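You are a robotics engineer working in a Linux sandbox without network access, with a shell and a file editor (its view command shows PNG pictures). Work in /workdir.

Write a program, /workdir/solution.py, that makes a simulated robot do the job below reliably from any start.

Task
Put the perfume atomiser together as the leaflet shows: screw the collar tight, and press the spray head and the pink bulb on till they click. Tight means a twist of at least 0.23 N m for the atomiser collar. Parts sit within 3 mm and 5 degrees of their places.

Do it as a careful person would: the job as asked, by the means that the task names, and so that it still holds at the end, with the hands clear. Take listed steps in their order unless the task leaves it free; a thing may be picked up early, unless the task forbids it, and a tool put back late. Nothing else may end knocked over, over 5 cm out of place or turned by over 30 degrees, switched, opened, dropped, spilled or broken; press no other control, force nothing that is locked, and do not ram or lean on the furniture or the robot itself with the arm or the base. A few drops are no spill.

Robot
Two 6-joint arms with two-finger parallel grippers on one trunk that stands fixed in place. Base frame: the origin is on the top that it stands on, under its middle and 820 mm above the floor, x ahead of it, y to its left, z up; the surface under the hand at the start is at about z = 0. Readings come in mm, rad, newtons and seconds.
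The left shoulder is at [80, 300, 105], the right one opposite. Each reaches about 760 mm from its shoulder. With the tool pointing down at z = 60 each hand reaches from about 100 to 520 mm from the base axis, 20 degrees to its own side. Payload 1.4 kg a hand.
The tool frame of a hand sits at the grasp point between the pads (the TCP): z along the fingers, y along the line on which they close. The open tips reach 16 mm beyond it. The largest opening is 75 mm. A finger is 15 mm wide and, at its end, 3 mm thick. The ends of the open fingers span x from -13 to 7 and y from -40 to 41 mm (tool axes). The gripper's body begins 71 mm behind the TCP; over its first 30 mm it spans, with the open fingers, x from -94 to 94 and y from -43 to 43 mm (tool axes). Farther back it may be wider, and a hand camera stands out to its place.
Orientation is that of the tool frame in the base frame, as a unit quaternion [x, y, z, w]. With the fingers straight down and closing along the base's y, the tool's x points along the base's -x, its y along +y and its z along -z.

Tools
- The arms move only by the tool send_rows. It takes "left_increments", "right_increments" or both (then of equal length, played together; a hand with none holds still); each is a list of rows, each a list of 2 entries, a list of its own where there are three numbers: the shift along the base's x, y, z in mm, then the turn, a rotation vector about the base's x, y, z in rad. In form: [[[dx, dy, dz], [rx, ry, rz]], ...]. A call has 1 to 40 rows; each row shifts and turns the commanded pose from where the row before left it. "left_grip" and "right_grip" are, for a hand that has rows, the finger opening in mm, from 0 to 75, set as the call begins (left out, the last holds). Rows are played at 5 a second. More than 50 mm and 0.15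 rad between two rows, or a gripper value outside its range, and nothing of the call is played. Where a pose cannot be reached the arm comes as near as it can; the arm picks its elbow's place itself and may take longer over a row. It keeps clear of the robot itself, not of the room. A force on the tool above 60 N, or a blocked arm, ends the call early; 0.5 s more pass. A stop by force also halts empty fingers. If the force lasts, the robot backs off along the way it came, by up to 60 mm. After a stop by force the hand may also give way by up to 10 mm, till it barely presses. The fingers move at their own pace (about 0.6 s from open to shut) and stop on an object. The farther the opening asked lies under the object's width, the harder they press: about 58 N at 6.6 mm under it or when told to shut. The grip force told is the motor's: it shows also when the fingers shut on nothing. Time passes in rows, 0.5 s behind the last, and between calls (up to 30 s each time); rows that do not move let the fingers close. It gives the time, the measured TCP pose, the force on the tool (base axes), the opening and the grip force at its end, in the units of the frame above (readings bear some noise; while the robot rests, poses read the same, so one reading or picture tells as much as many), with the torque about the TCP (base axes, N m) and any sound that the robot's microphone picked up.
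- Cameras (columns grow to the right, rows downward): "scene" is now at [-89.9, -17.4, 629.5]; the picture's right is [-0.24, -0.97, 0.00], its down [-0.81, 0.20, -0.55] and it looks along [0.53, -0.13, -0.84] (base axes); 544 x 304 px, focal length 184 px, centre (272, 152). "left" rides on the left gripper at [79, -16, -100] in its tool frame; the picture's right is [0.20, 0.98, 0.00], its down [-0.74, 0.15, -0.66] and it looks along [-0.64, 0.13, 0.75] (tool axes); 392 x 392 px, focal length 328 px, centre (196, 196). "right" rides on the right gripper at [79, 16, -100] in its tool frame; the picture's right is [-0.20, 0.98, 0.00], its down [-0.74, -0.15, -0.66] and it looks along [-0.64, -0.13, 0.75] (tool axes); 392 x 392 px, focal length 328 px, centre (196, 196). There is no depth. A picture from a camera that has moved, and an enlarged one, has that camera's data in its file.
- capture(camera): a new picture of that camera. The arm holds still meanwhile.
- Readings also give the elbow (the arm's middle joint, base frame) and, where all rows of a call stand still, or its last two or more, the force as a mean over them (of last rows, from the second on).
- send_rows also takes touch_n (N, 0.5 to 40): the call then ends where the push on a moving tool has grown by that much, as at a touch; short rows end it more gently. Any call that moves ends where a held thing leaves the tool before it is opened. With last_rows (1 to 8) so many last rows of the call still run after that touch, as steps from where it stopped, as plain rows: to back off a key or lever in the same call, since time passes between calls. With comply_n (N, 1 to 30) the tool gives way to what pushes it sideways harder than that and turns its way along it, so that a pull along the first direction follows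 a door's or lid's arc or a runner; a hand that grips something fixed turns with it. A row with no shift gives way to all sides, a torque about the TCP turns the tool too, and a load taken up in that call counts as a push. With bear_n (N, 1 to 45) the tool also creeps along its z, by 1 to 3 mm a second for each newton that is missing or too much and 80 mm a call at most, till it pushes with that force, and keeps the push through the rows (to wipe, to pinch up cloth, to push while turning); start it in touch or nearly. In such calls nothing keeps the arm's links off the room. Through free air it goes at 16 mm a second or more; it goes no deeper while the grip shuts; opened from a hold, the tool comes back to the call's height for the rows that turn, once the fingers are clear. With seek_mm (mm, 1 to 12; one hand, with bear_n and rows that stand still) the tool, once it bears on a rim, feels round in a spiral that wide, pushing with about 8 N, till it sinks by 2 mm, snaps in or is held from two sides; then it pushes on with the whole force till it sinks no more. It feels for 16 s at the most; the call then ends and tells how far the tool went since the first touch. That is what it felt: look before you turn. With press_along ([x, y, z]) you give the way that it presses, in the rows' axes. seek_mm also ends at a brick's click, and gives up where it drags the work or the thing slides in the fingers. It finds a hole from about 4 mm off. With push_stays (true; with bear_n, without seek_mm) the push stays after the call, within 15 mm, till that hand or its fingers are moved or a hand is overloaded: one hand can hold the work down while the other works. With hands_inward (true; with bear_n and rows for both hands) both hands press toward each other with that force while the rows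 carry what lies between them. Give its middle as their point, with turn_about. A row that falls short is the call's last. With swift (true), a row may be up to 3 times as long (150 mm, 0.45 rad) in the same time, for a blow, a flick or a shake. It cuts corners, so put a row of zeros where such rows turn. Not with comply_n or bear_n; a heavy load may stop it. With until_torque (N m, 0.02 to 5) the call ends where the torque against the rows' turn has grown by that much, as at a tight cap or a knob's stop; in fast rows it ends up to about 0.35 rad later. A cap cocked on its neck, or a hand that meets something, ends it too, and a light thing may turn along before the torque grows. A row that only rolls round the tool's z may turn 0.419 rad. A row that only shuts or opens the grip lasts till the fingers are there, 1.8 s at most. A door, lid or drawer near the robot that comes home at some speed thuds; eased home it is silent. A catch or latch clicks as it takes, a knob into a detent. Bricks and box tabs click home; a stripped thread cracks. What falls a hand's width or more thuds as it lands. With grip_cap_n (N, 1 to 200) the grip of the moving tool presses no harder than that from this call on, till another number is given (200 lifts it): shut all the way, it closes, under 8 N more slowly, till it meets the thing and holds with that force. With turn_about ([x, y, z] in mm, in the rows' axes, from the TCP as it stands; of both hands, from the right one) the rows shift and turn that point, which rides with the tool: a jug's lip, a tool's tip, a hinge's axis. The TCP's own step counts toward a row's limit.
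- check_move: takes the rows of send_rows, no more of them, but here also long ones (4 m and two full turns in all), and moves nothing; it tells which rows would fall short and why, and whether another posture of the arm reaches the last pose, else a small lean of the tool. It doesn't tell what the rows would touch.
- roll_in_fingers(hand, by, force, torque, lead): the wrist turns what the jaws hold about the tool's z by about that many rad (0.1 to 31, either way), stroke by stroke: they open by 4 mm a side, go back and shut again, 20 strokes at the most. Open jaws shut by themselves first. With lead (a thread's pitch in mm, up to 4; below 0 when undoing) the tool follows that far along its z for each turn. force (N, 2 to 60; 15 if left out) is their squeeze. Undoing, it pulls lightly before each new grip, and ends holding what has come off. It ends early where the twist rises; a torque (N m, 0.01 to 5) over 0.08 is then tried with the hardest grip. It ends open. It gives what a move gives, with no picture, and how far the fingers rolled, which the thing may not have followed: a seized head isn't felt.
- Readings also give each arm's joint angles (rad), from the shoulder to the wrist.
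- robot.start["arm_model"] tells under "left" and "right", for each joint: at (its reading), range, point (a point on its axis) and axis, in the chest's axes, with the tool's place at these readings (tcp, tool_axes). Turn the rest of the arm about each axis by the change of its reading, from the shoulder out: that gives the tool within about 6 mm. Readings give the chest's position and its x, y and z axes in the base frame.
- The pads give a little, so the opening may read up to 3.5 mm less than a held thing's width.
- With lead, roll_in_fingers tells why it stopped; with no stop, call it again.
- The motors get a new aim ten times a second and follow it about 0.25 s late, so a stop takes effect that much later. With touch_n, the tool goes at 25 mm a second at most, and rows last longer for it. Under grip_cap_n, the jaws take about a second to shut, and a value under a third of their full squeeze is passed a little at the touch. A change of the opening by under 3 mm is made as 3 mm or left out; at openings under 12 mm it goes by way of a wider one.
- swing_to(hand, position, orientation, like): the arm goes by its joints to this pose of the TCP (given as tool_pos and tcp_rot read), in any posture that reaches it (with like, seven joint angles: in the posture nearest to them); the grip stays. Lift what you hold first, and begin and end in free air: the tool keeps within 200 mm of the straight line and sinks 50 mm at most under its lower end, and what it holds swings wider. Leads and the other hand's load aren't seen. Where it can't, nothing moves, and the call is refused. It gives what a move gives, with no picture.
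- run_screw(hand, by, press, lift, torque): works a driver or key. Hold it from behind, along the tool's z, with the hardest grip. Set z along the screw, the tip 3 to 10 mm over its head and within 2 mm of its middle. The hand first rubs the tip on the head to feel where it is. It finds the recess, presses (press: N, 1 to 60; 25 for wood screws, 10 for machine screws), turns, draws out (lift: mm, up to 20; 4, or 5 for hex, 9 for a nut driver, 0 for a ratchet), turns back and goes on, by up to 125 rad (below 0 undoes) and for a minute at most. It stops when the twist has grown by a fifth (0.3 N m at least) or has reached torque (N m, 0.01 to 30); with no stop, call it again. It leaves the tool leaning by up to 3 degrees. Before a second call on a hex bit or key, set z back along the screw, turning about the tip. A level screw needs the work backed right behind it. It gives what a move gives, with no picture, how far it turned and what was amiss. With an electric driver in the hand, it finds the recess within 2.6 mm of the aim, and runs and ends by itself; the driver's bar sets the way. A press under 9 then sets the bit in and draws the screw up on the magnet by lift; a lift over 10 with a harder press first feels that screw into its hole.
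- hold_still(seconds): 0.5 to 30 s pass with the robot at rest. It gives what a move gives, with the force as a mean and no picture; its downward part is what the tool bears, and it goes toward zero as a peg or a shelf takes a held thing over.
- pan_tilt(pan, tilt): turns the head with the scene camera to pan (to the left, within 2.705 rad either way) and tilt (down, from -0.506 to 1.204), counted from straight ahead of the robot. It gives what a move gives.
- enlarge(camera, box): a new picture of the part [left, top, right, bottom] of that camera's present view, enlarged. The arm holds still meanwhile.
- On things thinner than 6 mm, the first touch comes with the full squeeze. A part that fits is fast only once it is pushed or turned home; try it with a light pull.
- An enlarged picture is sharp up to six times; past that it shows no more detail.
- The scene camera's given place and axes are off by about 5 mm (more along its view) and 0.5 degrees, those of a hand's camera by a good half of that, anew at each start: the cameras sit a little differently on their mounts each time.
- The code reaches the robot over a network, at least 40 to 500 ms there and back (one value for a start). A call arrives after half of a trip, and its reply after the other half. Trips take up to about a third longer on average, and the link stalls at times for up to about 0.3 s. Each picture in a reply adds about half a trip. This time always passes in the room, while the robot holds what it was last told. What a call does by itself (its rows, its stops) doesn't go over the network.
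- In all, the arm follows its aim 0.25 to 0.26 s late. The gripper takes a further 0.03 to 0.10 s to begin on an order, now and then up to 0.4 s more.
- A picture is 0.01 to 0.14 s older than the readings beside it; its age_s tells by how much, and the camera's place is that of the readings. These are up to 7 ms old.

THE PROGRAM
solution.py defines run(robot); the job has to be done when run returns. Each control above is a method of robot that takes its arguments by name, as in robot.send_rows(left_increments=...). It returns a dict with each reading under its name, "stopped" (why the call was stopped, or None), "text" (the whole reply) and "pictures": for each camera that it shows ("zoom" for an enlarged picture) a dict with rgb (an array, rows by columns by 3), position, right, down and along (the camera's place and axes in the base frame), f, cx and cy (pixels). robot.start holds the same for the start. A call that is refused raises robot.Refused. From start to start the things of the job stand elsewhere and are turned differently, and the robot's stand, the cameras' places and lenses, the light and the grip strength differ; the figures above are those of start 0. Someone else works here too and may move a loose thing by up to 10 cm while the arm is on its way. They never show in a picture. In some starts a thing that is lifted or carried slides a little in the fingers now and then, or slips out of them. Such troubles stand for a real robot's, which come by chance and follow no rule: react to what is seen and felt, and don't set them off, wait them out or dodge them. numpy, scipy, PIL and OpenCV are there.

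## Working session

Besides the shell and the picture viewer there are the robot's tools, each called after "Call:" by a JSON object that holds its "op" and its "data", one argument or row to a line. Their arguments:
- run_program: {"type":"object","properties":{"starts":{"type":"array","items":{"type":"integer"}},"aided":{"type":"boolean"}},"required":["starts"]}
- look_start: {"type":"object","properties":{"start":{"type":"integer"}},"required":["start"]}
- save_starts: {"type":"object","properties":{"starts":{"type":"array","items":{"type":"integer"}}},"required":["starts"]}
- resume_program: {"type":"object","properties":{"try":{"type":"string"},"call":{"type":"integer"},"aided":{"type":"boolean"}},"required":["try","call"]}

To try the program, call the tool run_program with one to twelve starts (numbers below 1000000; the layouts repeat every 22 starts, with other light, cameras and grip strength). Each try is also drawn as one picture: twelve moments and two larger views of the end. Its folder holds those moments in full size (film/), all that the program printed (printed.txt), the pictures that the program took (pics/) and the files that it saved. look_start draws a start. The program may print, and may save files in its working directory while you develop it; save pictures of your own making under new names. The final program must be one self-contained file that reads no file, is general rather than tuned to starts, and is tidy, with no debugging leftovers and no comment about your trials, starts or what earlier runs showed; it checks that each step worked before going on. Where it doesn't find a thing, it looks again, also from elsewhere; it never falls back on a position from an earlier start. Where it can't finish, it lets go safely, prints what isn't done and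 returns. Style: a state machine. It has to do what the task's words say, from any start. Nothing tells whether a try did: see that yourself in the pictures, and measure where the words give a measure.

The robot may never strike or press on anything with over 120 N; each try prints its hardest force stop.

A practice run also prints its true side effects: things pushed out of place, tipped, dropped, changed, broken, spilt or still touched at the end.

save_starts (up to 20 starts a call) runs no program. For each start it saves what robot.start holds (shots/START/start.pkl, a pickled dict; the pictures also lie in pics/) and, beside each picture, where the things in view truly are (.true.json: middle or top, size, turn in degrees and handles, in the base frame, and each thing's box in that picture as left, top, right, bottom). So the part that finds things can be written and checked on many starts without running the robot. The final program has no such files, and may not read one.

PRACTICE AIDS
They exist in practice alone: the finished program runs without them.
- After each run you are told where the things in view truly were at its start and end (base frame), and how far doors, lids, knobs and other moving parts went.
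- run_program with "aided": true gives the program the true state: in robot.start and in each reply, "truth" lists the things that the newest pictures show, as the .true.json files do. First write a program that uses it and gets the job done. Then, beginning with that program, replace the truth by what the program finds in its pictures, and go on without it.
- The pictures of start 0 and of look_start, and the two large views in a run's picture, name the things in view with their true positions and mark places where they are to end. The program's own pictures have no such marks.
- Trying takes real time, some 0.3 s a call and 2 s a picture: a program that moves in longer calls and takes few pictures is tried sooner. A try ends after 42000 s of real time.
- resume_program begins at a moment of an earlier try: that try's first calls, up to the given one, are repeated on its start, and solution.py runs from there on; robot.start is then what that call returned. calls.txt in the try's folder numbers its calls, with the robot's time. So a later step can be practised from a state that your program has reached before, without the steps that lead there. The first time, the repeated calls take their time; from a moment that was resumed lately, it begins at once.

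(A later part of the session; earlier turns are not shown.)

View /workdir/v/a.png

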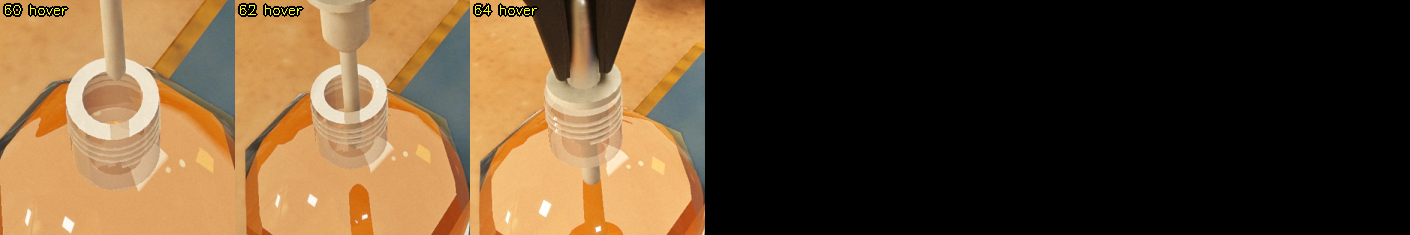

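```bash
cd /workdir && ls && wc -l src/*.py *.py && cat src/a_kin.py src/b_arm.py
```

```text
build.py
cal.pkl
dev.py
dev1.py
devlib.py
kin.py
lib.py
lib0.py
lib1.py
mont.py
off.py
pics
prof.py
runs
shots
show.py
solution.py
src
start0
study.py
study2.py
study3.py
study4.py
study5.py
tab.py
v
   133 src/a_kin.py
   164 src/b_arm.py
    92 src/c_shot.py
   156 src/d_board.py
   180 src/e_shape.py
    25 src/f_kit.py
    97 src/g_room.py
    37 src/h_survey.py
    65 src/j_job.py
    34 src/log.py
     9 build.py
    66 dev.py
    55 dev1.py
    81 devlib.py
    41 kin.py
   952 lib.py
    26 lib0.py
    39 lib1.py
    17 mont.py
    23 off.py
    69 prof.py
     8 show.py
  1119 solution.py
    68 study.py
    42 study2.py
    34 study3.py
    65 study4.py
    69 study5.py
    15 tab.py
  3781 total
"""Puts the bulb atomiser together with the right arm and its hand camera.

Lengths are in mm, angles in rad. The sizes of the kit are those of the nominal
kit; its real scale, like every position, is measured anew in each run.
"""
import cv2
import numpy as np
from scipy.optimize import least_squares
from scipy.spatial.transform import Rotation

UP = np.array([0.0, 0.0, 1.0])


class Trouble(Exception):
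    """A step did not work out; the state machine decides how to go on."""


# ---------------------------------------------------------------- geometry

def rot_x(a):
    c, s = np.cos(a), np.sin(a)
    return np.array([[1, 0, 0], [0, c, -s], [0, s, c]])


def rot_y(a):
    c, s = np.cos(a), np.sin(a)
    return np.array([[c, 0, s], [0, 1, 0], [-s, 0, c]])


def rot_z(a):
    c, s = np.cos(a), np.sin(a)
    return np.array([[c, -s, 0], [s, c, 0], [0, 0, 1]])


def rot(vector):
    return Rotation.from_rotvec(vector).as_matrix()


def rot_vector(matrix):
    return Rotation.from_matrix(matrix).as_rotvec()


def norm(v):
    return np.linalg.norm(v, axis=-1)


def unit(v):
    return v / (norm(v)[..., None] + 1e-12)


def wrap(angle):
    return (angle + np.pi) % (2 * np.pi) - np.pi


def heading(v):
    return np.arctan2(v[1], v[0])


def angle_between(a, b):
    return np.arctan2(norm(np.cross(a, b)), np.dot(a, b))


def turn_onto(a, b):
    """The shortest rotation that takes direction a to direction b."""
    return rot(unit(np.cross(a, b)) * angle_between(a, b))


# -------------------------------------------------------------- kinematics

SHOULDER = np.array([60.0, -300.0, 105.0])
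JOINT_SIGN = np.array([1, 1, 1, 1, -1, -1.0])
JOINT_HOME = np.array([0, 0, np.pi / 2, np.pi / 2, np.pi / 2, 0])
JOINT_LOW = np.array([-2.583, -1.536, 0.035, -1.536, 0.035, -2.059])
JOINT_HIGH = np.array([3.019, 2.059, 3.054, 1.536, 3.107, 2.059])
UPPER_ARM, FOREARM, WRIST = 264.0, np.array([245.0, 0, 60.0]), 74.0
WRIST_TO_TCP = np.array([-44.0, 0, -166.3])
FINGERS_DOWN = np.diag([-1.0, 1.0, -1.0])


def forward(q):
    """Position and orientation of the TCP at the joint angles q."""
    a = JOINT_SIGN * (q - JOINT_HOME)
    pitch = a[1] + a[2] + a[3]
    in_plane = (np.array([20.0, 0, 0]) + rot_y(a[1])[:, 2] * UPPER_ARM
                + rot_y(a[1] + a[2]) @ FOREARM - rot_y(pitch)[:, 2] * WRIST)
    hand = rot_z(a[0]) @ rot_y(pitch) @ rot_x(a[4]) @ rot_z(a[5])
    return SHOULDER + rot_z(a[0]) @ in_plane + hand @ WRIST_TO_TCP, hand @ FINGERS_DOWN


def inverse(p, R):
    """Joint angles for a pose of the TCP; NaN where it lies out of reach."""
    hand = R @ FINGERS_DOWN
    wrist = p - hand @ WRIST_TO_TCP - SHOULDER
    swing = heading(wrist)
    M = rot_z(-swing) @ hand
    pitch = np.arctan2(M[0, 2], M[2, 2])
    r = np.hypot(wrist[0], wrist[1]) - 20 + WRIST * np.sin(pitch)
    z = wrist[2] + WRIST * np.cos(pitch)
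    cosine = (UPPER_ARM ** 2 + r * r + z * z - FOREARM @ FOREARM) / (2 * UPPER_ARM * np.hypot(r, z))
    if abs(cosine) > 1:
        return np.full(6, np.nan)
    lift = np.arctan2(r, z) - np.arccos(cosine)
    fore = (np.arctan2(FOREARM[2], FOREARM[0])
            - np.arctan2(z - UPPER_ARM * np.cos(lift), r - UPPER_ARM * np.sin(lift)))
    angles = [swing, lift, fore - lift, pitch - fore,
              np.arcsin(np.clip(-M[1, 2], -1, 1)), np.arctan2(M[1, 0], M[1, 1])]
    return JOINT_HOME + JOINT_SIGN * angles


def sag(q):
    """How far the links bend under their weight beyond what the motors read."""
    a = JOINT_SIGN * (q - JOINT_HOME)
    upper, fore, hand = np.sin(a[1]), np.cos(a[1] + a[2] - 0.24) - 1, -np.sin(a[1:4].sum())
    return 1e-3 * np.array([0, 2 * upper + 5 * fore + hand, 16 * fore + 6.5 * hand, 2.5 * hand, 8 * np.sin(a[4]), 0])


def joint_margin(q):
    """How far the nearest joint is from its stop; negative if q cannot be taken."""
    return -1.0 if np.isnan(q).any() else min((q - JOINT_LOW).min(), (JOINT_HIGH - q).min())


def position_jacobian(q):
    return np.array([forward(q + 1e-4 * e)[0] - forward(q)[0] for e in np.eye(6)]).T / 1e-4


def outward(p):
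    """Heading of a point as seen from the shoulder."""
    return heading(np.asarray(p)[:2] - SHOULDER[:2])


def tool_frame(yaw, tilt=0.0, lean=0.0):
    """Fingers down with the camera looking along yaw, the tips swung ahead by tilt and aside by lean."""
    return rot_z(yaw) @ rot_y(-tilt) @ rot_x(lean) @ FINGERS_DOWN


# --------------------------------------------------------------------- arm

LIFT = np.eye(6)[1]


class Arm:
    """The right arm: moves it in true coordinates despite its offsets and joint friction."""

    DEAD_BAND = np.array([7.0, 15, 16, 12, 13, 13]) * 1e-3
    BACKLASH = np.array([2.4, 0, 0, 0.3, 1.5, 0.9]) * 1e-3
    RUN_UP = np.array([1.0, 0.6, 1.0, -1, 1, 1]) * 0.02
    MARGIN = 0.012

    def __init__(self, robot):
        self.robot = robot
        self.offsets = np.zeros(6)
        self.mount_shift, self.mount_turn = np.zeros(3), np.zeros(3)
        self.side = np.zeros(6)
        self.sounds = []
        self.read(robot.start)
        self.rebase()
        picture = robot.start["pictures"]["right"]
        p, R = forward(self.motors)
        place, axes = camera_as_read(picture)
        self.camera_place, self.camera_axes = R.T @ (place - p), R.T @ axes
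        self.picture_size = picture["rgb"].shape[1]
        self.focal = picture["f"]

    def read(self, reply):
        self.reply = reply
        R = Rotation.from_quat(reply["right_tcp_rot"]).as_matrix()
        self.motors = inverse(np.array(reply["right_tool_pos"], float), R)
        self.q = self.motors + sag(self.motors) - self.side * self.BACKLASH
        self.opening = float(reply["right_opening"])
        self.force = np.array(reply["right_ft_force"], float)
        self.torque = np.array(reply["right_wrist_torque"], float)

    def rebase(self):
        """Takes the measured pose as the commanded one, as the robot does after a stop."""
        self.command = self.motors.copy()
        self.aim = self.q.copy()
        self.bias = np.zeros(6)

    @property
    def pose(self):
        return forward(self.q + self.offsets)

    @property
    def aimed_pose(self):
        return forward(self.aim + self.offsets)

    def joints_for(self, p, R):
        return inverse(np.asarray(p, float), R) - self.offsets

    def camera_in_tool(self):
        return (self.camera_place + self.camera_axes @ self.mount_shift,
                self.camera_axes @ rot(self.mount_turn))

    def play(self, commands, **options):
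        """Sends commanded joint angles as rows. Returns whether all of them were played."""
        poses = [forward(q) for q in [self.command] + commands]
        rows = [[(p1 - p0).tolist(), rot_vector(R1 @ R0.T).tolist()]
                for (p0, R0), (p1, R1) in zip(poses, poses[1:])]
        reply = self.robot.send_rows(right_increments=rows, **options)
        self.read(reply)
        self.command = commands[-1].copy()
        if reply["stopped"] or "out of reach" in reply["text"]:
            self.rebase()
            return False
        return True

    def follow(self, path, rest=1, **options):
        """Moves through joint angles, each joint's command leading it by its dead band."""
        commands, turned_at = [self.command], self.aim.copy()
        for q in path:
            gone = q - turned_at
            moves = (gone * self.side > 0) | (np.abs(gone) > 0.004)
            self.side = np.where(moves, np.sign(gone), self.side)
            turned_at = np.where(moves, q, turned_at)
            ahead = np.where(moves, q - sag(q) + self.bias + self.side * self.DEAD_BAND, commands[-1])
            commands += self.arc(commands[-1], np.clip(ahead, JOINT_LOW + 0.002, JOINT_HIGH - 0.002), 1.55)
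        commands = commands[1:] + commands[-1:] * rest
        self.aim = turned_at
        return all(self.play(commands[i:i + 40], **options) for i in range(0, len(commands), 40))

    def line(self, p, R=None, step=25.0):
        """Joint angles along the straight line from the aimed pose to another."""
        p0, R0 = self.aimed_pose
        turn = np.zeros(3) if R is None else rot_vector(R @ R0.T)
        count = int(max(1, np.ceil(norm(p - p0) / step), np.ceil(norm(turn) / 0.085)))
        return [self.joints_for(p0 + (p - p0) * t, rot(turn * t) @ R0)
                for t in np.arange(1, count + 1) / count]

    def arc(self, start, end, stride=1.0):
        """Joint angles along the straight line in joint space."""
        count = 1
        while True:
            path = [start + (end - start) * t for t in np.arange(count + 1) / count]
            poses = [forward(q) for q in path]
            if all(norm(p1 - p0) < 30 * stride and norm(rot_vector(R1 @ R0.T)) < 0.09 * stride
                   for (p0, R0), (p1, R1) in zip(poses, poses[1:])):
                return path[1:]
            count += 1 + count // 4

    def run(self, path, **options):
        """Follows a path through free air."""
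        if min(joint_margin(q) for q in path) < 0:
            raise Trouble("a pose is out of reach")
        if not self.follow(path, **options):
            raise Trouble("a move was stopped: %s" % (self.reply["stopped"] or "out of reach"))

    def move(self, p, R=None, step=25.0, **options):
        self.run(self.line(np.asarray(p, float), R, step), **options)

    def shift(self, by, step=25.0, **options):
        self.move(self.aimed_pose[0] + by, None, step, **options)

    def settle(self, p, R, above=0.0, within=0.5, tries=10):
        """Comes to rest, by short run-ups from above, where lowering the shoulder alone leads to a pose."""
        goal = self.joints_for(p, R)
        hover = goal - LIFT * above / norm(p[:2] - SHOULDER[:2])
        for attempt in range(tries):
            self.run([hover - self.RUN_UP * k for k in (1, 1, 0.6, 0.27, 0)])
            self.bias = np.clip(self.bias + (hover - self.q) / (1 + 0.6 * min(attempt, 3)), -0.04, 0.04)
            height = self.pose[0][2] - forward(hover + self.offsets)[0][2]
            miss = norm((forward(self.q + goal - hover + self.offsets)[0] - p)[:2])
            say('   settle', miss, height, (self.q - hover) * 1e3)  #D
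            if miss < within * (1 + 0.1 * attempt) and abs(height) < 1 + 0.2 * attempt:
                break
        return miss

    def dip(self, depth, step=2.0, **options):
        """Lowers the hand by the shoulder alone, which keeps it from straying sideways."""
        angle = depth / norm(self.pose[0][:2] - SHOULDER[:2])
        count = int(np.ceil(abs(depth) / step))
        return self.follow([self.aim + LIFT * angle * (i + 1) / count for i in range(count)], **options)

    def grip(self, opening, force=200):
        self.play([self.command], right_grip=float(opening), grip_cap_n=force)
        return self.opening

    def shoot(self, centre=None, zoom=1.0):
        """A picture of the hand camera, enlarged about a pixel if asked."""
        if zoom <= 1:
            return Shot(self, self.robot.capture(camera="right")["pictures"]["right"])
        half = int(self.picture_size / zoom / 2)
        u, v = np.clip(np.round(centre), half, self.picture_size - half).astype(int).tolist()
        reply = self.robot.enlarge(camera="right", box=[u - half, v - half, u + half, v + half])
        return Shot(self, reply["pictures"]["zoom"])

    def pixel_of(self, points, pose=None):
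        """Where points of the room are expected in the hand camera's whole picture."""
        p, R = pose or self.pose
        place, axes = self.camera_in_tool()
        local = ((points - p) @ R - place) @ axes
        return local[..., :2] / np.maximum(local[..., 2:], 1.0) * self.focal + self.picture_size / 2

    def shoot_at(self, points, room=1.15):
        """A picture enlarged so that it just shows the given points."""
        pixels = self.pixel_of(np.asarray(points, float))
        low, high = pixels.min(0), pixels.max(0)
        return self.shoot((low + high) / 2, min(5.0, self.picture_size / (room * (high - low).max())))
```

```bash
cd /workdir && cat src/c_shot.py src/d_board.py
```

```text
# ---------------------------------------------------------------- pictures

MAT_COLOUR = np.array([68.0, 92.0, 108.0], np.float32)
FINGER = np.array([[4, 0, 16], [-5, 0, 16], [4, 3, 16], [-5, 3, 16],
                   [6, 0, 0], [6, 5.5, 0], [-13, 0, 0], [-13, 5.5, 0],
                   [8, 0, -68], [8, 19, -48], [8, 21, -68], [-58, 0, -56], [-58, 21, -56]], float)
RAIL = np.array([[x, y, z] for x in (-94, 9) for y in (-58, 58) for z in (-66, -90)], float)


def camera_as_read(picture):
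    axes = np.array([picture["right"], picture["down"], picture["along"]], float).T
    return np.array(picture["position"], float), Rotation.from_matrix(axes).as_matrix()


def sample(image, pixels):
    """Bilinear values of an image at pixel coordinates of any shape."""
    flat = np.asarray(pixels, np.float32).reshape(-1, 2) - 0.5
    count = len(flat)
    grid = np.resize(flat, (max(1, -(-count // 1024)) * 1024, 2)).reshape(-1, 1024, 2)
    values = cv2.remap(image, grid, None, cv2.INTER_LINEAR, borderMode=cv2.BORDER_REPLICATE)
    return values.reshape((-1,) + image.shape[2:])[:count].reshape(pixels.shape[:-1] + image.shape[2:])


def blur(image, sigma):
    return cv2.GaussianBlur(image, (0, 0), sigma)


def fill_hull(mask, pixels):
    cv2.fillConvexPoly(mask, cv2.convexHull(np.clip(pixels, -5000, 5000).astype(np.int32)), 1)


class Shot:
    """A picture of the hand camera with the true pose of the camera and of the tool."""

    def __init__(self, arm, picture):
        self.rgb = np.asarray(picture["rgb"], np.float32)
        self.f, self.centre = picture["f"], np.array([picture["cx"], picture["cy"]], float)
        self.size = np.array(self.rgb.shape[1::-1])
        self.q, self.opening = arm.q.copy(), arm.opening
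        p, R = forward(arm.motors)
        place, axes = camera_as_read(picture)
        self.read_place, self.read_axes = R.T @ (place - p), R.T @ axes
        self.locate(arm.offsets, arm.mount_shift, arm.mount_turn)

    def locate(self, offsets, mount_shift, mount_turn):
        self.tcp, self.tool = forward(self.q + offsets)
        self.place = self.tcp + self.tool @ (self.read_place + self.read_axes @ mount_shift)
        self.axes = self.tool @ self.read_axes @ rot(mount_turn)
        self.cache = {}

    def project(self, points):
        local = (points - self.place) @ self.axes
        return local[..., :2] / np.maximum(local[..., 2:], 1.0) * self.f + self.centre

    def rays(self, pixels):
        flat = (np.asarray(pixels, float) - self.centre) / self.f
        return unit(np.concatenate([flat, np.ones_like(flat[..., :1])], -1)) @ self.axes.T

    def on_level(self, pixels, z):
        """Where the rays through pixels meet the level z."""
        rays = self.rays(pixels)
        return self.place + rays * (z - self.place[2]) / np.minimum(rays[..., 2:], -1e-3)

    def from_tool(self, points):
        return self.tcp + points @ self.tool.T

    def finger(self, side, points=FINGER):
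        """Points of one finger in the room."""
        return self.from_tool((points + [0, self.opening / 2, 0]) * [1, side, 1])

    def pixels_per_mm(self, point):
        return self.f / norm(point - self.place)

    def hand_mask(self):
        """The pixels that the gripper covers."""
        if "hand" not in self.cache:
            mask = np.zeros(self.rgb.shape[:2], np.uint8)
            for side in (-1, 1):
                fill_hull(mask, self.project(self.finger(side, FINGER[:8])))
                fill_hull(mask, self.project(self.finger(side, FINGER[4:])))
            fill_hull(mask, self.project(self.from_tool(RAIL)))
            self.cache["hand"] = cv2.dilate(mask, np.ones((2 * int(self.f / 250) + 3,) * 2, np.uint8))
        return self.cache["hand"]

    def behind_fingers(self, points):
        """Which points of the room the gripper hides."""
        eye, local = (self.place - self.tcp) @ self.tool, (points - self.tcp) @ self.tool
        between = np.abs(local[:, 1]) < self.opening / 2 + 2
        open_sight = between & (abs(eye[1]) < self.opening / 2) & (local[:, 2] > -55)
        return (sample(self.hand_mask(), self.project(points)) > 0) & ~open_sight & (local[:, 0] < 8)


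# ------------------------------------------------------ board and calibration

MAT_HALF = np.array([184.6, 88.85])
BOARD_HALF, BOARD_THICK = np.array([190.0, 95.0]), 8.0


def mat_gain(shots):
    """Colour gains that give the board's blue mat its nominal colour."""
    pixels = np.vstack([blur(s.rgb, 2)[::3, ::3][s.hand_mask()[::3, ::3] == 0] for s in shots]) + 3
    red, green, blue = pixels.T
    pixels = pixels[(red < 150) & (green > 45) & (blue > 0.8 * green) & (green > 0.85 * red)]
    if len(pixels) < 500:
        raise Trouble("the parts board is not in view")
    cold = np.log(pixels[:, 1] * pixels[:, 2] / pixels[:, 0] ** 2)
    return (MAT_COLOUR / np.median(pixels[cold > np.percentile(cold, 70) - 0.2], 0)).astype(np.float32)


def mat_mask(shot, gain):
    """The pixels that have the mat's colour."""
    if "mat" not in shot.cache:
        red, green, blue = cv2.split(blur(shot.rgb * gain, 0.9) + 3)
        mask = (blue > 1.22 * red) & (blue > 0.95 * green) & (green > 1.08 * red) & (green < 215)
        shot.cache["mat"] = cv2.morphologyEx(mask.astype(np.uint8), cv2.MORPH_OPEN, np.ones((3, 3)))
    return shot.cache["mat"]


def mat_borders(shot, gain):
    """Straight stretches of the mat's border as pairs of pixels, the mat lying to their left in the room."""
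    mask = mat_mask(shot, gain) & (1 - shot.hand_mask())
    contours = cv2.findContours(mask, cv2.RETR_EXTERNAL, cv2.CHAIN_APPROX_NONE)[0]
    largest = max([cv2.contourArea(c) for c in contours], default=0)
    if largest < 3000:
        return []
    whole = np.vstack([c[:, 0] for c in contours if cv2.contourArea(c) > 0.15 * largest]) + 0.5
    soft = blur(mask.astype(np.float32), 2.5)
    normals = -unit(sample(cv2.merge([cv2.Sobel(soft, -1, 1, 0), cv2.Sobel(soft, -1, 0, 1)]), whole))
    image = blur(shot.rgb * gain, 0.8)
    beyond = sample(image, whole + 3.5 * normals)
    keep = ((beyond[:, 0] > 1.4 * beyond[:, 2]) & (sample(shot.hand_mask(), whole + 3.5 * normals) == 0)
            & (whole.min(1) > 4) & ((shot.size - whole).min(1) > 4))
    points, normals = whole[keep], normals[keep]
    steps = np.arange(-3, 4.6, 0.25)
    warmth = sample(image[..., 0] - image[..., 2], points[:, None] + steps[:, None] * normals[:, None])
    rise = np.clip(np.diff(warmth, axis=1), 0, None) ** 3
    points = points + normals * (rise @ (steps[1:] - 0.125) / (rise.sum(1) + 1e-9))[:, None]
    borders = []
    while len(points) > 30:
        best = np.zeros(len(points), bool)
        for i in range(0, len(points), 6):
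            middle, normal = points[i], normals[i]
            for band in (2.5, 1.5, 0.8):
                on = (np.abs((points - middle) @ normal) < band) & (normals @ normal > 0.9)
                if on.sum() < 10:
                    break
                middle = points[on].mean(0)
                across = np.linalg.svd(points[on] - middle, full_matrices=False)[2][1]
                normal = across * np.sign(across @ normal)
            if on.sum() > best.sum():
                best, line = on, (middle, normal)
        if best.sum() < 32:
            break
        middle, normal = line
        along = np.array([normal[1], -normal[0]])
        ends = np.percentile((points[best] - middle) @ along, [8, 92])
        if ((whole - middle) @ normal).max() < 4:
            borders.append(middle + 0.75 * normal + ends[:, None] * along)
        points, normals = points[~best], normals[~best]
    return borders


class Board:
    """The parts board: middle of its mat, heading of its long side, and the scale of the kit."""

    def __init__(self, middle, yaw, scale):
        self.middle, self.yaw, self.scale = np.asarray(middle, float), yaw, scale

    def point(self, u, v, z=0.0):
        return self.middle + self.scale * rot_z(self.yaw) @ [u, v, z]

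    def local(self, points):
        return (points - self.middle) @ rot_z(self.yaw) / self.scale

    def corners(self):
        return np.array([self.point(*(MAT_HALF * s), -0.9) for s in ((1, -1), (1, 1), (-1, 1), (-1, -1))])

    def side_of(self, shot, border):
        """Index of the corner at which the side that a border belongs to begins, and their angle."""
        a, b = shot.on_level(border, self.middle[2])
        quarters = (heading(b - a) - self.yaw) / (np.pi / 2) - 1
        return int(np.round(quarters)) % 4, abs(quarters - np.round(quarters)) * np.pi / 2


def rough_board(shots, gain):
    """The board from pictures of a camera that is not yet calibrated."""
    pieces = [s.on_level(b, 0.0) for s in shots for b in mat_borders(s, gain)]
    pieces = np.array([p for p in pieces if norm(p[:, :2] - SHOULDER[:2]).max() < 750]).reshape(-1, 2, 3)
    if len(pieces) < 3:
        raise Trouble("the parts board is not in view")
    spans = pieces[:, 1] - pieces[:, 0]
    lengths, headings = norm(spans), np.arctan2(spans[:, 1], spans[:, 0])
    yaw = np.angle(lengths @ np.exp(4j * headings)) / 4 - np.pi / 2
    quarters = (headings - yaw) / (np.pi / 2) - 1
    sides = np.where(np.abs(quarters - np.round(quarters)) < 0.2, np.round(quarters) % 4, -1)
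    local = pieces.mean(1) @ rot_z(yaw)
    middle = np.zeros(3)
    for axis in (0, 1):
        guesses = [np.median(local[sides == side, axis]) - sign * MAT_HALF[axis]
                   for side, sign in ((axis, 1), (axis + 2, -1)) if (sides == side).any()]
        if not guesses or np.ptp(guesses) > 120:
            raise Trouble("the parts board is not wholly in view")
        middle[axis] = np.mean(guesses)
    return Board(rot_z(yaw) @ middle, yaw, 1.0)


def calibrate(arm, board, views, marks):
    """Fits joint offsets, camera mount and board to the mat's borders and to the stands on it.

    views holds (shot, borders); marks holds (shot, point on the board, its pixel, its distance in kit units).
    Returns the board and the misfit in pixels.
    """
    shots = [view[0] for view in views] + [mark[0] for mark in marks]
    lines = [(shot, border, board.side_of(shot, border)) for shot, borders in views for border in borders]
    lines = [(shot, border, side) for shot, border, (side, angle) in lines if angle < 0.25]
    if len({side for _, _, side in lines}) < 4:
        raise Trouble("not all sides of the parts board were seen")
    spread = np.r_[0.003, [0.015] * 2, [0.05] * 3, 2, 2, 4, [0.005] * 3, 100, 100, 15, 0.3, 0.06]
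    prior = np.r_[np.zeros(12), board.middle[:2], 0.0, board.yaw, 1.0]

    def misfit(x):
        values = prior + x * spread
        for shot in shots:
            shot.locate(values[:6], values[6:9], values[9:12])
        trial = Board(values[12:15], values[15], values[16])
        corners = trial.corners()
        errors = []
        for shot, border, side in lines:
            plane = unit(np.cross(corners[side] - shot.place, corners[(side + 1) % 4] - shot.place))
            errors.extend(shot.rays(border) @ plane * arm.focal)
        for shot, local, pixel, distance in marks:
            point = trial.point(*local)
            errors.extend((shot.project(point) - pixel) * arm.focal / shot.f)
            errors.append(100 * (norm(point - shot.place) / trial.scale / distance - 1))
        return np.array(errors)

    x = np.zeros(len(prior))
    for knee in (8.0, 2.0, 0.8):
        def cost(x):
            errors = misfit(x)
            return np.r_[np.sign(errors) * knee * np.sqrt(np.log1p((errors / knee) ** 2)) / 0.4, x]
        x = least_squares(cost, x, max_nfev=15).x
    errors = misfit(x)
    values = prior + x * spread
    arm.offsets, arm.mount_shift, arm.mount_turn = values[:6], values[6:9], values[9:12]
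    return Board(values[12:15], values[15], values[16]), float(np.percentile(np.abs(errors), 75))
```

```bash
cd /workdir && cat src/e_shape.py src/f_kit.py
```

```text
# ------------------------------------------------------------------ shapes

class Lathe:
    """A solid of revolution. Each profile row holds radius, height, and whether that rim shows as an edge."""

    def __init__(self, profile, origin=(0, 0, 0), axes=np.eye(3), holes=(), flanks=True):
        self.radii, self.heights, marks = np.array(profile, float).T
        self.rims = [(r, z) for r, z, mark in zip(self.radii, self.heights, marks) if mark] + list(holes)
        self.origin, self.axes, self.flanks = np.array(origin, float), axes, flanks

    def covers(self, points):
        x, y, z = np.moveaxis((points - self.origin) @ self.axes, -1, 0)
        radius = np.interp(z, self.heights, self.radii)
        return (np.hypot(x, y) < radius - 0.12) & (z > self.heights[0] + 0.05) & (z < self.heights[-1] - 0.05)

    def edges(self, eye, spacing):
        """Points and directions of the rims and of the outline as seen from the eye."""
        eye = (eye - self.origin) @ self.axes
        points, directions = [np.zeros((0, 3))], [np.zeros((0, 3))]
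        for r, z in self.rims:
            a = np.linspace(0, 2 * np.pi, int(6 * r / spacing) + 6, endpoint=False)
            points.append(np.c_[r * np.cos(a), r * np.sin(a), np.full_like(a, z)])
            directions.append(np.c_[-np.sin(a), np.cos(a), 0 * a])
        for r0, r1, z0, z1 in zip(self.radii, self.radii[1:], self.heights, self.heights[1:]):
            if not self.flanks or z1 - z0 < 0.5:
                continue
            cosine = (r0 + (r1 - r0) * (eye[2] - z0) / (z1 - z0)) / max(norm(eye[:2]), 1e-6)
            count = int(np.hypot(r1 - r0, z1 - z0) / spacing + 0.7)
            for a in heading(eye) + np.arccos(np.clip(cosine, -1, 1)) * np.array([1, -1]) if abs(cosine) < 1 else ():
                start, end = rot_z(a) @ [r0, 0, z0], rot_z(a) @ [r1, 0, z1]
                points.append(start + (end - start) * (np.arange(count)[:, None] + 0.5) / max(count, 1))
                directions.append(np.tile(unit(end - start), (count, 1)))
        return self.origin + np.vstack(points) @ self.axes.T, np.vstack(directions) @ self.axes.T


class Thing:
    """A part: its shape, the kit's scale, and the pose of its foot."""

    def __init__(self, shape, scale, p, R=np.eye(3)):
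        self.shape, self.scale, self.p, self.R = shape, scale, np.array(p, float), R

    @property
    def axis(self):
        return self.R[:, 2]

    def point(self, height):
        return self.p + self.axis * height * self.scale

    def posed(self, p, R=None):
        return Thing(self.shape, self.scale, p, self.R if R is None else R)

    def changed(self, step):
        return self.posed(self.p + step[:3], rot(step[3:]) @ self.R)

    def leeway(self, shift, turn=0.0, axes=np.eye(3), about=None):
        """The steps of one standard deviation each by which the pose may be off, as columns."""
        lever = np.zeros(3) if about is None else self.p - about
        shifts, turns = axes * np.maximum(shift, 1e-3), axes * np.maximum(turn, 1e-5)
        return np.block([[shifts, np.cross(turns.T, lever).T], [np.zeros((3, 3)), turns]])

    def to_room(self, points):
        return self.p + self.scale * points @ self.R.T

    def bounds(self):
        """Corners of boxes round the thing."""
        return self.to_room(np.array([lathe.origin + lathe.axes @ [x * lathe.radii.max(), y * lathe.radii.max(), z]
                                      for lathe in self.shape for x, y in ((1, 0), (0, 1), (-1, 0), (0, -1))
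                                      for z in lathe.heights[[0, -1]]]))

    def hides(self, points, eye):
        """Which points of the room this thing hides from the eye."""
        points, eye = (points - self.p) @ self.R / self.scale, (eye - self.p) @ self.R / self.scale
        way = points[:, None] + unit(eye - points)[:, None] * np.geomspace(0.4, 90, 40)[:, None]
        return np.any([lathe.covers(way).any(1) for lathe in self.shape], axis=0)

    def edges(self, shot, others=(), spacing=0.8):
        """Points and directions, in the room, of the edges that show in a picture."""
        eye = (shot.place - self.p) @ self.R / self.scale
        pieces = [lathe.edges(eye, max(spacing, 2.5 / shot.pixels_per_mm(self.p))) for lathe in self.shape]
        points = self.to_room(np.vstack([piece[0] for piece in pieces]))
        directions = np.vstack([piece[1] for piece in pieces]) @ self.R.T
        pixels = shot.project(points)
        shows = (pixels.min(1) > 3) & ((shot.size - pixels).min(1) > 3) & ~shot.behind_fingers(points)
        for thing in (self, *others):
            shows &= ~thing.hides(points, shot.place)
        return points[shows], directions[shows]


# ------------------------------------------------------------ edge matching

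def gradients(shot, sigma):
    """The picture's structure as three channels (xx, xy, yy), with strong edges levelled off."""
    if sigma not in shot.cache:
        image = blur(np.log(shot.rgb + 20), sigma)
        gx, gy = cv2.Sobel(image, -1, 1, 0) / 8, cv2.Sobel(image, -1, 0, 1) / 8
        tensor = cv2.merge([(gx * gx).sum(2), (gx * gy).sum(2), (gy * gy).sum(2)])
        power = tensor[..., 0] + tensor[..., 2]
        shot.cache[sigma] = tensor / (power + (0.035 / sigma) ** 2 + 3 * np.median(power))[..., None]
    return shot.cache[sigma]


def normals_of(shot, points, directions):
    along = unit(shot.project(points + 0.1 * directions) - shot.project(points))
    return np.stack([-along[..., 1], along[..., 0]], -1)


def edge_score(shot, pixels, normals, sigma):
    """How clearly the picture has an edge across each normal: near 1 if so, near 0 or below if not."""
    xx, xy, yy = np.moveaxis(sample(gradients(shot, sigma), pixels), -1, 0)
    nx, ny = normals[..., 0], normals[..., 1]
    inside = (pixels.min(-1) > 0) & ((shot.size - pixels).min(-1) > 0)
    return ((xx - yy) * (nx * nx - ny * ny) + 4 * xy * nx * ny) * inside


def grid(reach, step, axes=np.eye(3)[:2]):
    """Shifts that fill a disc."""
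    steps = np.arange(-int(reach / step), int(reach / step) + 1) * step
    return np.array([[a, b] for a in steps for b in steps if np.hypot(a, b) <= reach]) @ axes


def shift_scores(thing, shots, shifts, step, others=()):
    """How well the thing's edges match the pictures at each shift."""
    total = np.zeros(len(shifts))
    for shot in shots:
        points, directions = thing.edges(shot, others, 1.5)
        sigma = max(1.0, round(0.45 * step * shot.pixels_per_mm(thing.p)))
        pixels = shot.project(points + shifts[:, None])
        total += edge_score(shot, pixels, normals_of(shot, points, directions), sigma).sum(1) / (len(points) + 10)
    return total / len(shots)


def best_shift(thing, shots, reach, step=0.4, others=(), axes=np.eye(3)[:2]):
    """The thing shifted to where its edges match the pictures best."""
    shifts = grid(reach, step, axes)
    return thing.posed(thing.p + shifts[shift_scores(thing, shots, shifts, step, others).argmax()])


def edge_offsets(shot, pixels, normals, reach):
    """For each pixel, how far along its normal the most fitting edge lies, and how clear that edge is."""
    if "soft" not in shot.cache:
        shot.cache["soft"] = blur(np.sqrt(shot.rgb + 5), 1.0)
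    steps = np.arange(-np.ceil(reach) - 1, np.ceil(reach) + 1.1, 0.5)
    line = pixels[:, None] + steps[:, None] * normals[:, None]
    side = normals[:, None, ::-1] * [1.5, -1.5]
    colours = sum(sample(shot.cache["soft"], line + k * side) for k in (-1, 0, 1)) / 3
    slope, steps = norm(colours[:, 2:] - colours[:, :-2]), steps[1:-1]
    peak = (slope[:, 1:-1] >= slope[:, :-2]) & (slope[:, 1:-1] > slope[:, 2:])
    clear = slope[:, 1:-1] ** 2 / (slope[:, 1:-1] ** 2 + 0.2 ** 2) * peak
    clear *= np.clip(edge_score(shot, line[:, 2:-2], normals[:, None], 1.0) * 2, 0, 1)
    best = (clear * np.exp(-0.7 * (steps[1:-1] / reach) ** 2)).argmax(1)
    rows = np.arange(len(best))
    before, at, after = slope[rows, best], slope[rows, best + 1], slope[rows, best + 2]
    return steps[best + 1] + 0.25 * (after - before) / np.maximum(2 * at - before - after, 1e-3), clear[rows, best]


def refine(thing, leeway, shots, start, others=()):
    """Fits the pose of a thing to the edges in pictures. Returns it with the share of its edges that were found."""
    now = start
    belief = np.linalg.inv(leeway @ leeway.T)
    for reach in (1.2, 0.9, 0.6, 0.5, 0.4, 0.4):
        matrix, pull = belief.copy(), belief @ np.r_[thing.p - now.p, rot_vector(thing.R @ now.R.T)]
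        found = []
        for shot in shots:
            points, directions = now.edges(shot, others)
            if len(points) < 8:
                continue
            zoom = shot.pixels_per_mm(now.p)
            pixels, normals = shot.project(points), normals_of(shot, points, directions)
            offsets, clear = edge_offsets(shot, pixels, normals, max(2.0, reach * zoom))
            motions = [e + 0 * points for e in np.eye(3)] + [np.cross(e, points - now.p) for e in np.eye(3)]
            rows = np.array([((shot.project(points + 1e-3 * m) - pixels) * normals).sum(1) for m in motions]).T / 1e-3
            noise = 0.5 + 0.2 * reach * zoom
            trust = clear / (1 + (offsets / noise) ** 2) / noise ** 2 * min(1.0, 25 / len(points))
            matrix += rows.T @ (rows * trust[:, None])
            pull += rows.T @ (offsets * trust)
            found.append(np.mean((clear > 0.3) & (np.abs(offsets) < 0.7 + 0.2 * zoom)))
        now = now.changed(np.linalg.solve(matrix, pull))
    return now, float(np.mean(found or [0.0]))


# --------------------------------------------------------------------- kit

NECK_TOP, FLANGE_TOP, STEM_TOP, TUBE_END = 78.8, 2.0, 26.0, -58.0
RING_TOP, COLLAR_TOP, HEAD_DECK, SPIGOT_TOP, BULB_MIDDLE, BULB_TOP = 4.0, 19.1, 19.2, 31.2, 32.3, 54.8
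SHAPES = {
    "flacon": [Lathe([(9.4, 61.8, 1), (9.4, NECK_TOP, 1)], holes=[(6.1, NECK_TOP)])],
    "tube": [Lathe([(8.95, 0, 1), (8.95, FLANGE_TOP, 1), (3.97, FLANGE_TOP + 0.01, 0), (3.97, 23, 0),
                    (2.9, STEM_TOP, 1)])],
    "ring": [Lathe([(9.0, 0, 1), (9.0, RING_TOP, 1)], holes=[(4.5, RING_TOP)])],
    "collar": [Lathe([(16.1, 0, 1), (16.1, COLLAR_TOP, 1)], holes=[(4.7, COLLAR_TOP)])],
    "head": [Lathe([(8.9, 0, 1), (8.9, HEAD_DECK, 1), (4.0, HEAD_DECK + 0.01, 0), (4.0, 29, 0), (2.9, SPIGOT_TOP, 1)]),
             Lathe([(2.5, 7, 0), (2.5, 16, 0), (1.3, 22.2, 0)], (0, 0, 16.3), rot_x(np.pi / 2 - 0.03))],
    "bulb": [Lathe([(8.05, 0, 1), (8.05, 12, 0)]),
             Lathe([(19.2 * np.cos(t), BULB_MIDDLE + 22.3 * np.sin(t), 0) for t in np.linspace(-1.2, 1.43, 16)],
                   holes=[(2.45, 54.5)])],
}
PEDESTAL = Lathe([(6.6, -10, 1), (6.6, 0, 0)])
STANDS = {
    "tube": ((-84.8, 25.2, 62.5), [Lathe([(10.95, -62.5, 1), (10.95, 0, 1)])]),
    "ring": ((-85.0, -30.0, 10.0), [PEDESTAL, Lathe([(3.85, 0, 0), (3.85, 6.4, 0), (2.8, 9, 1)])]),
    "head": ((80.75, -31.4, 10.0), [PEDESTAL]),
    "bulb": ((148.5, -4.5, 10.0), [PEDESTAL]),
}
```

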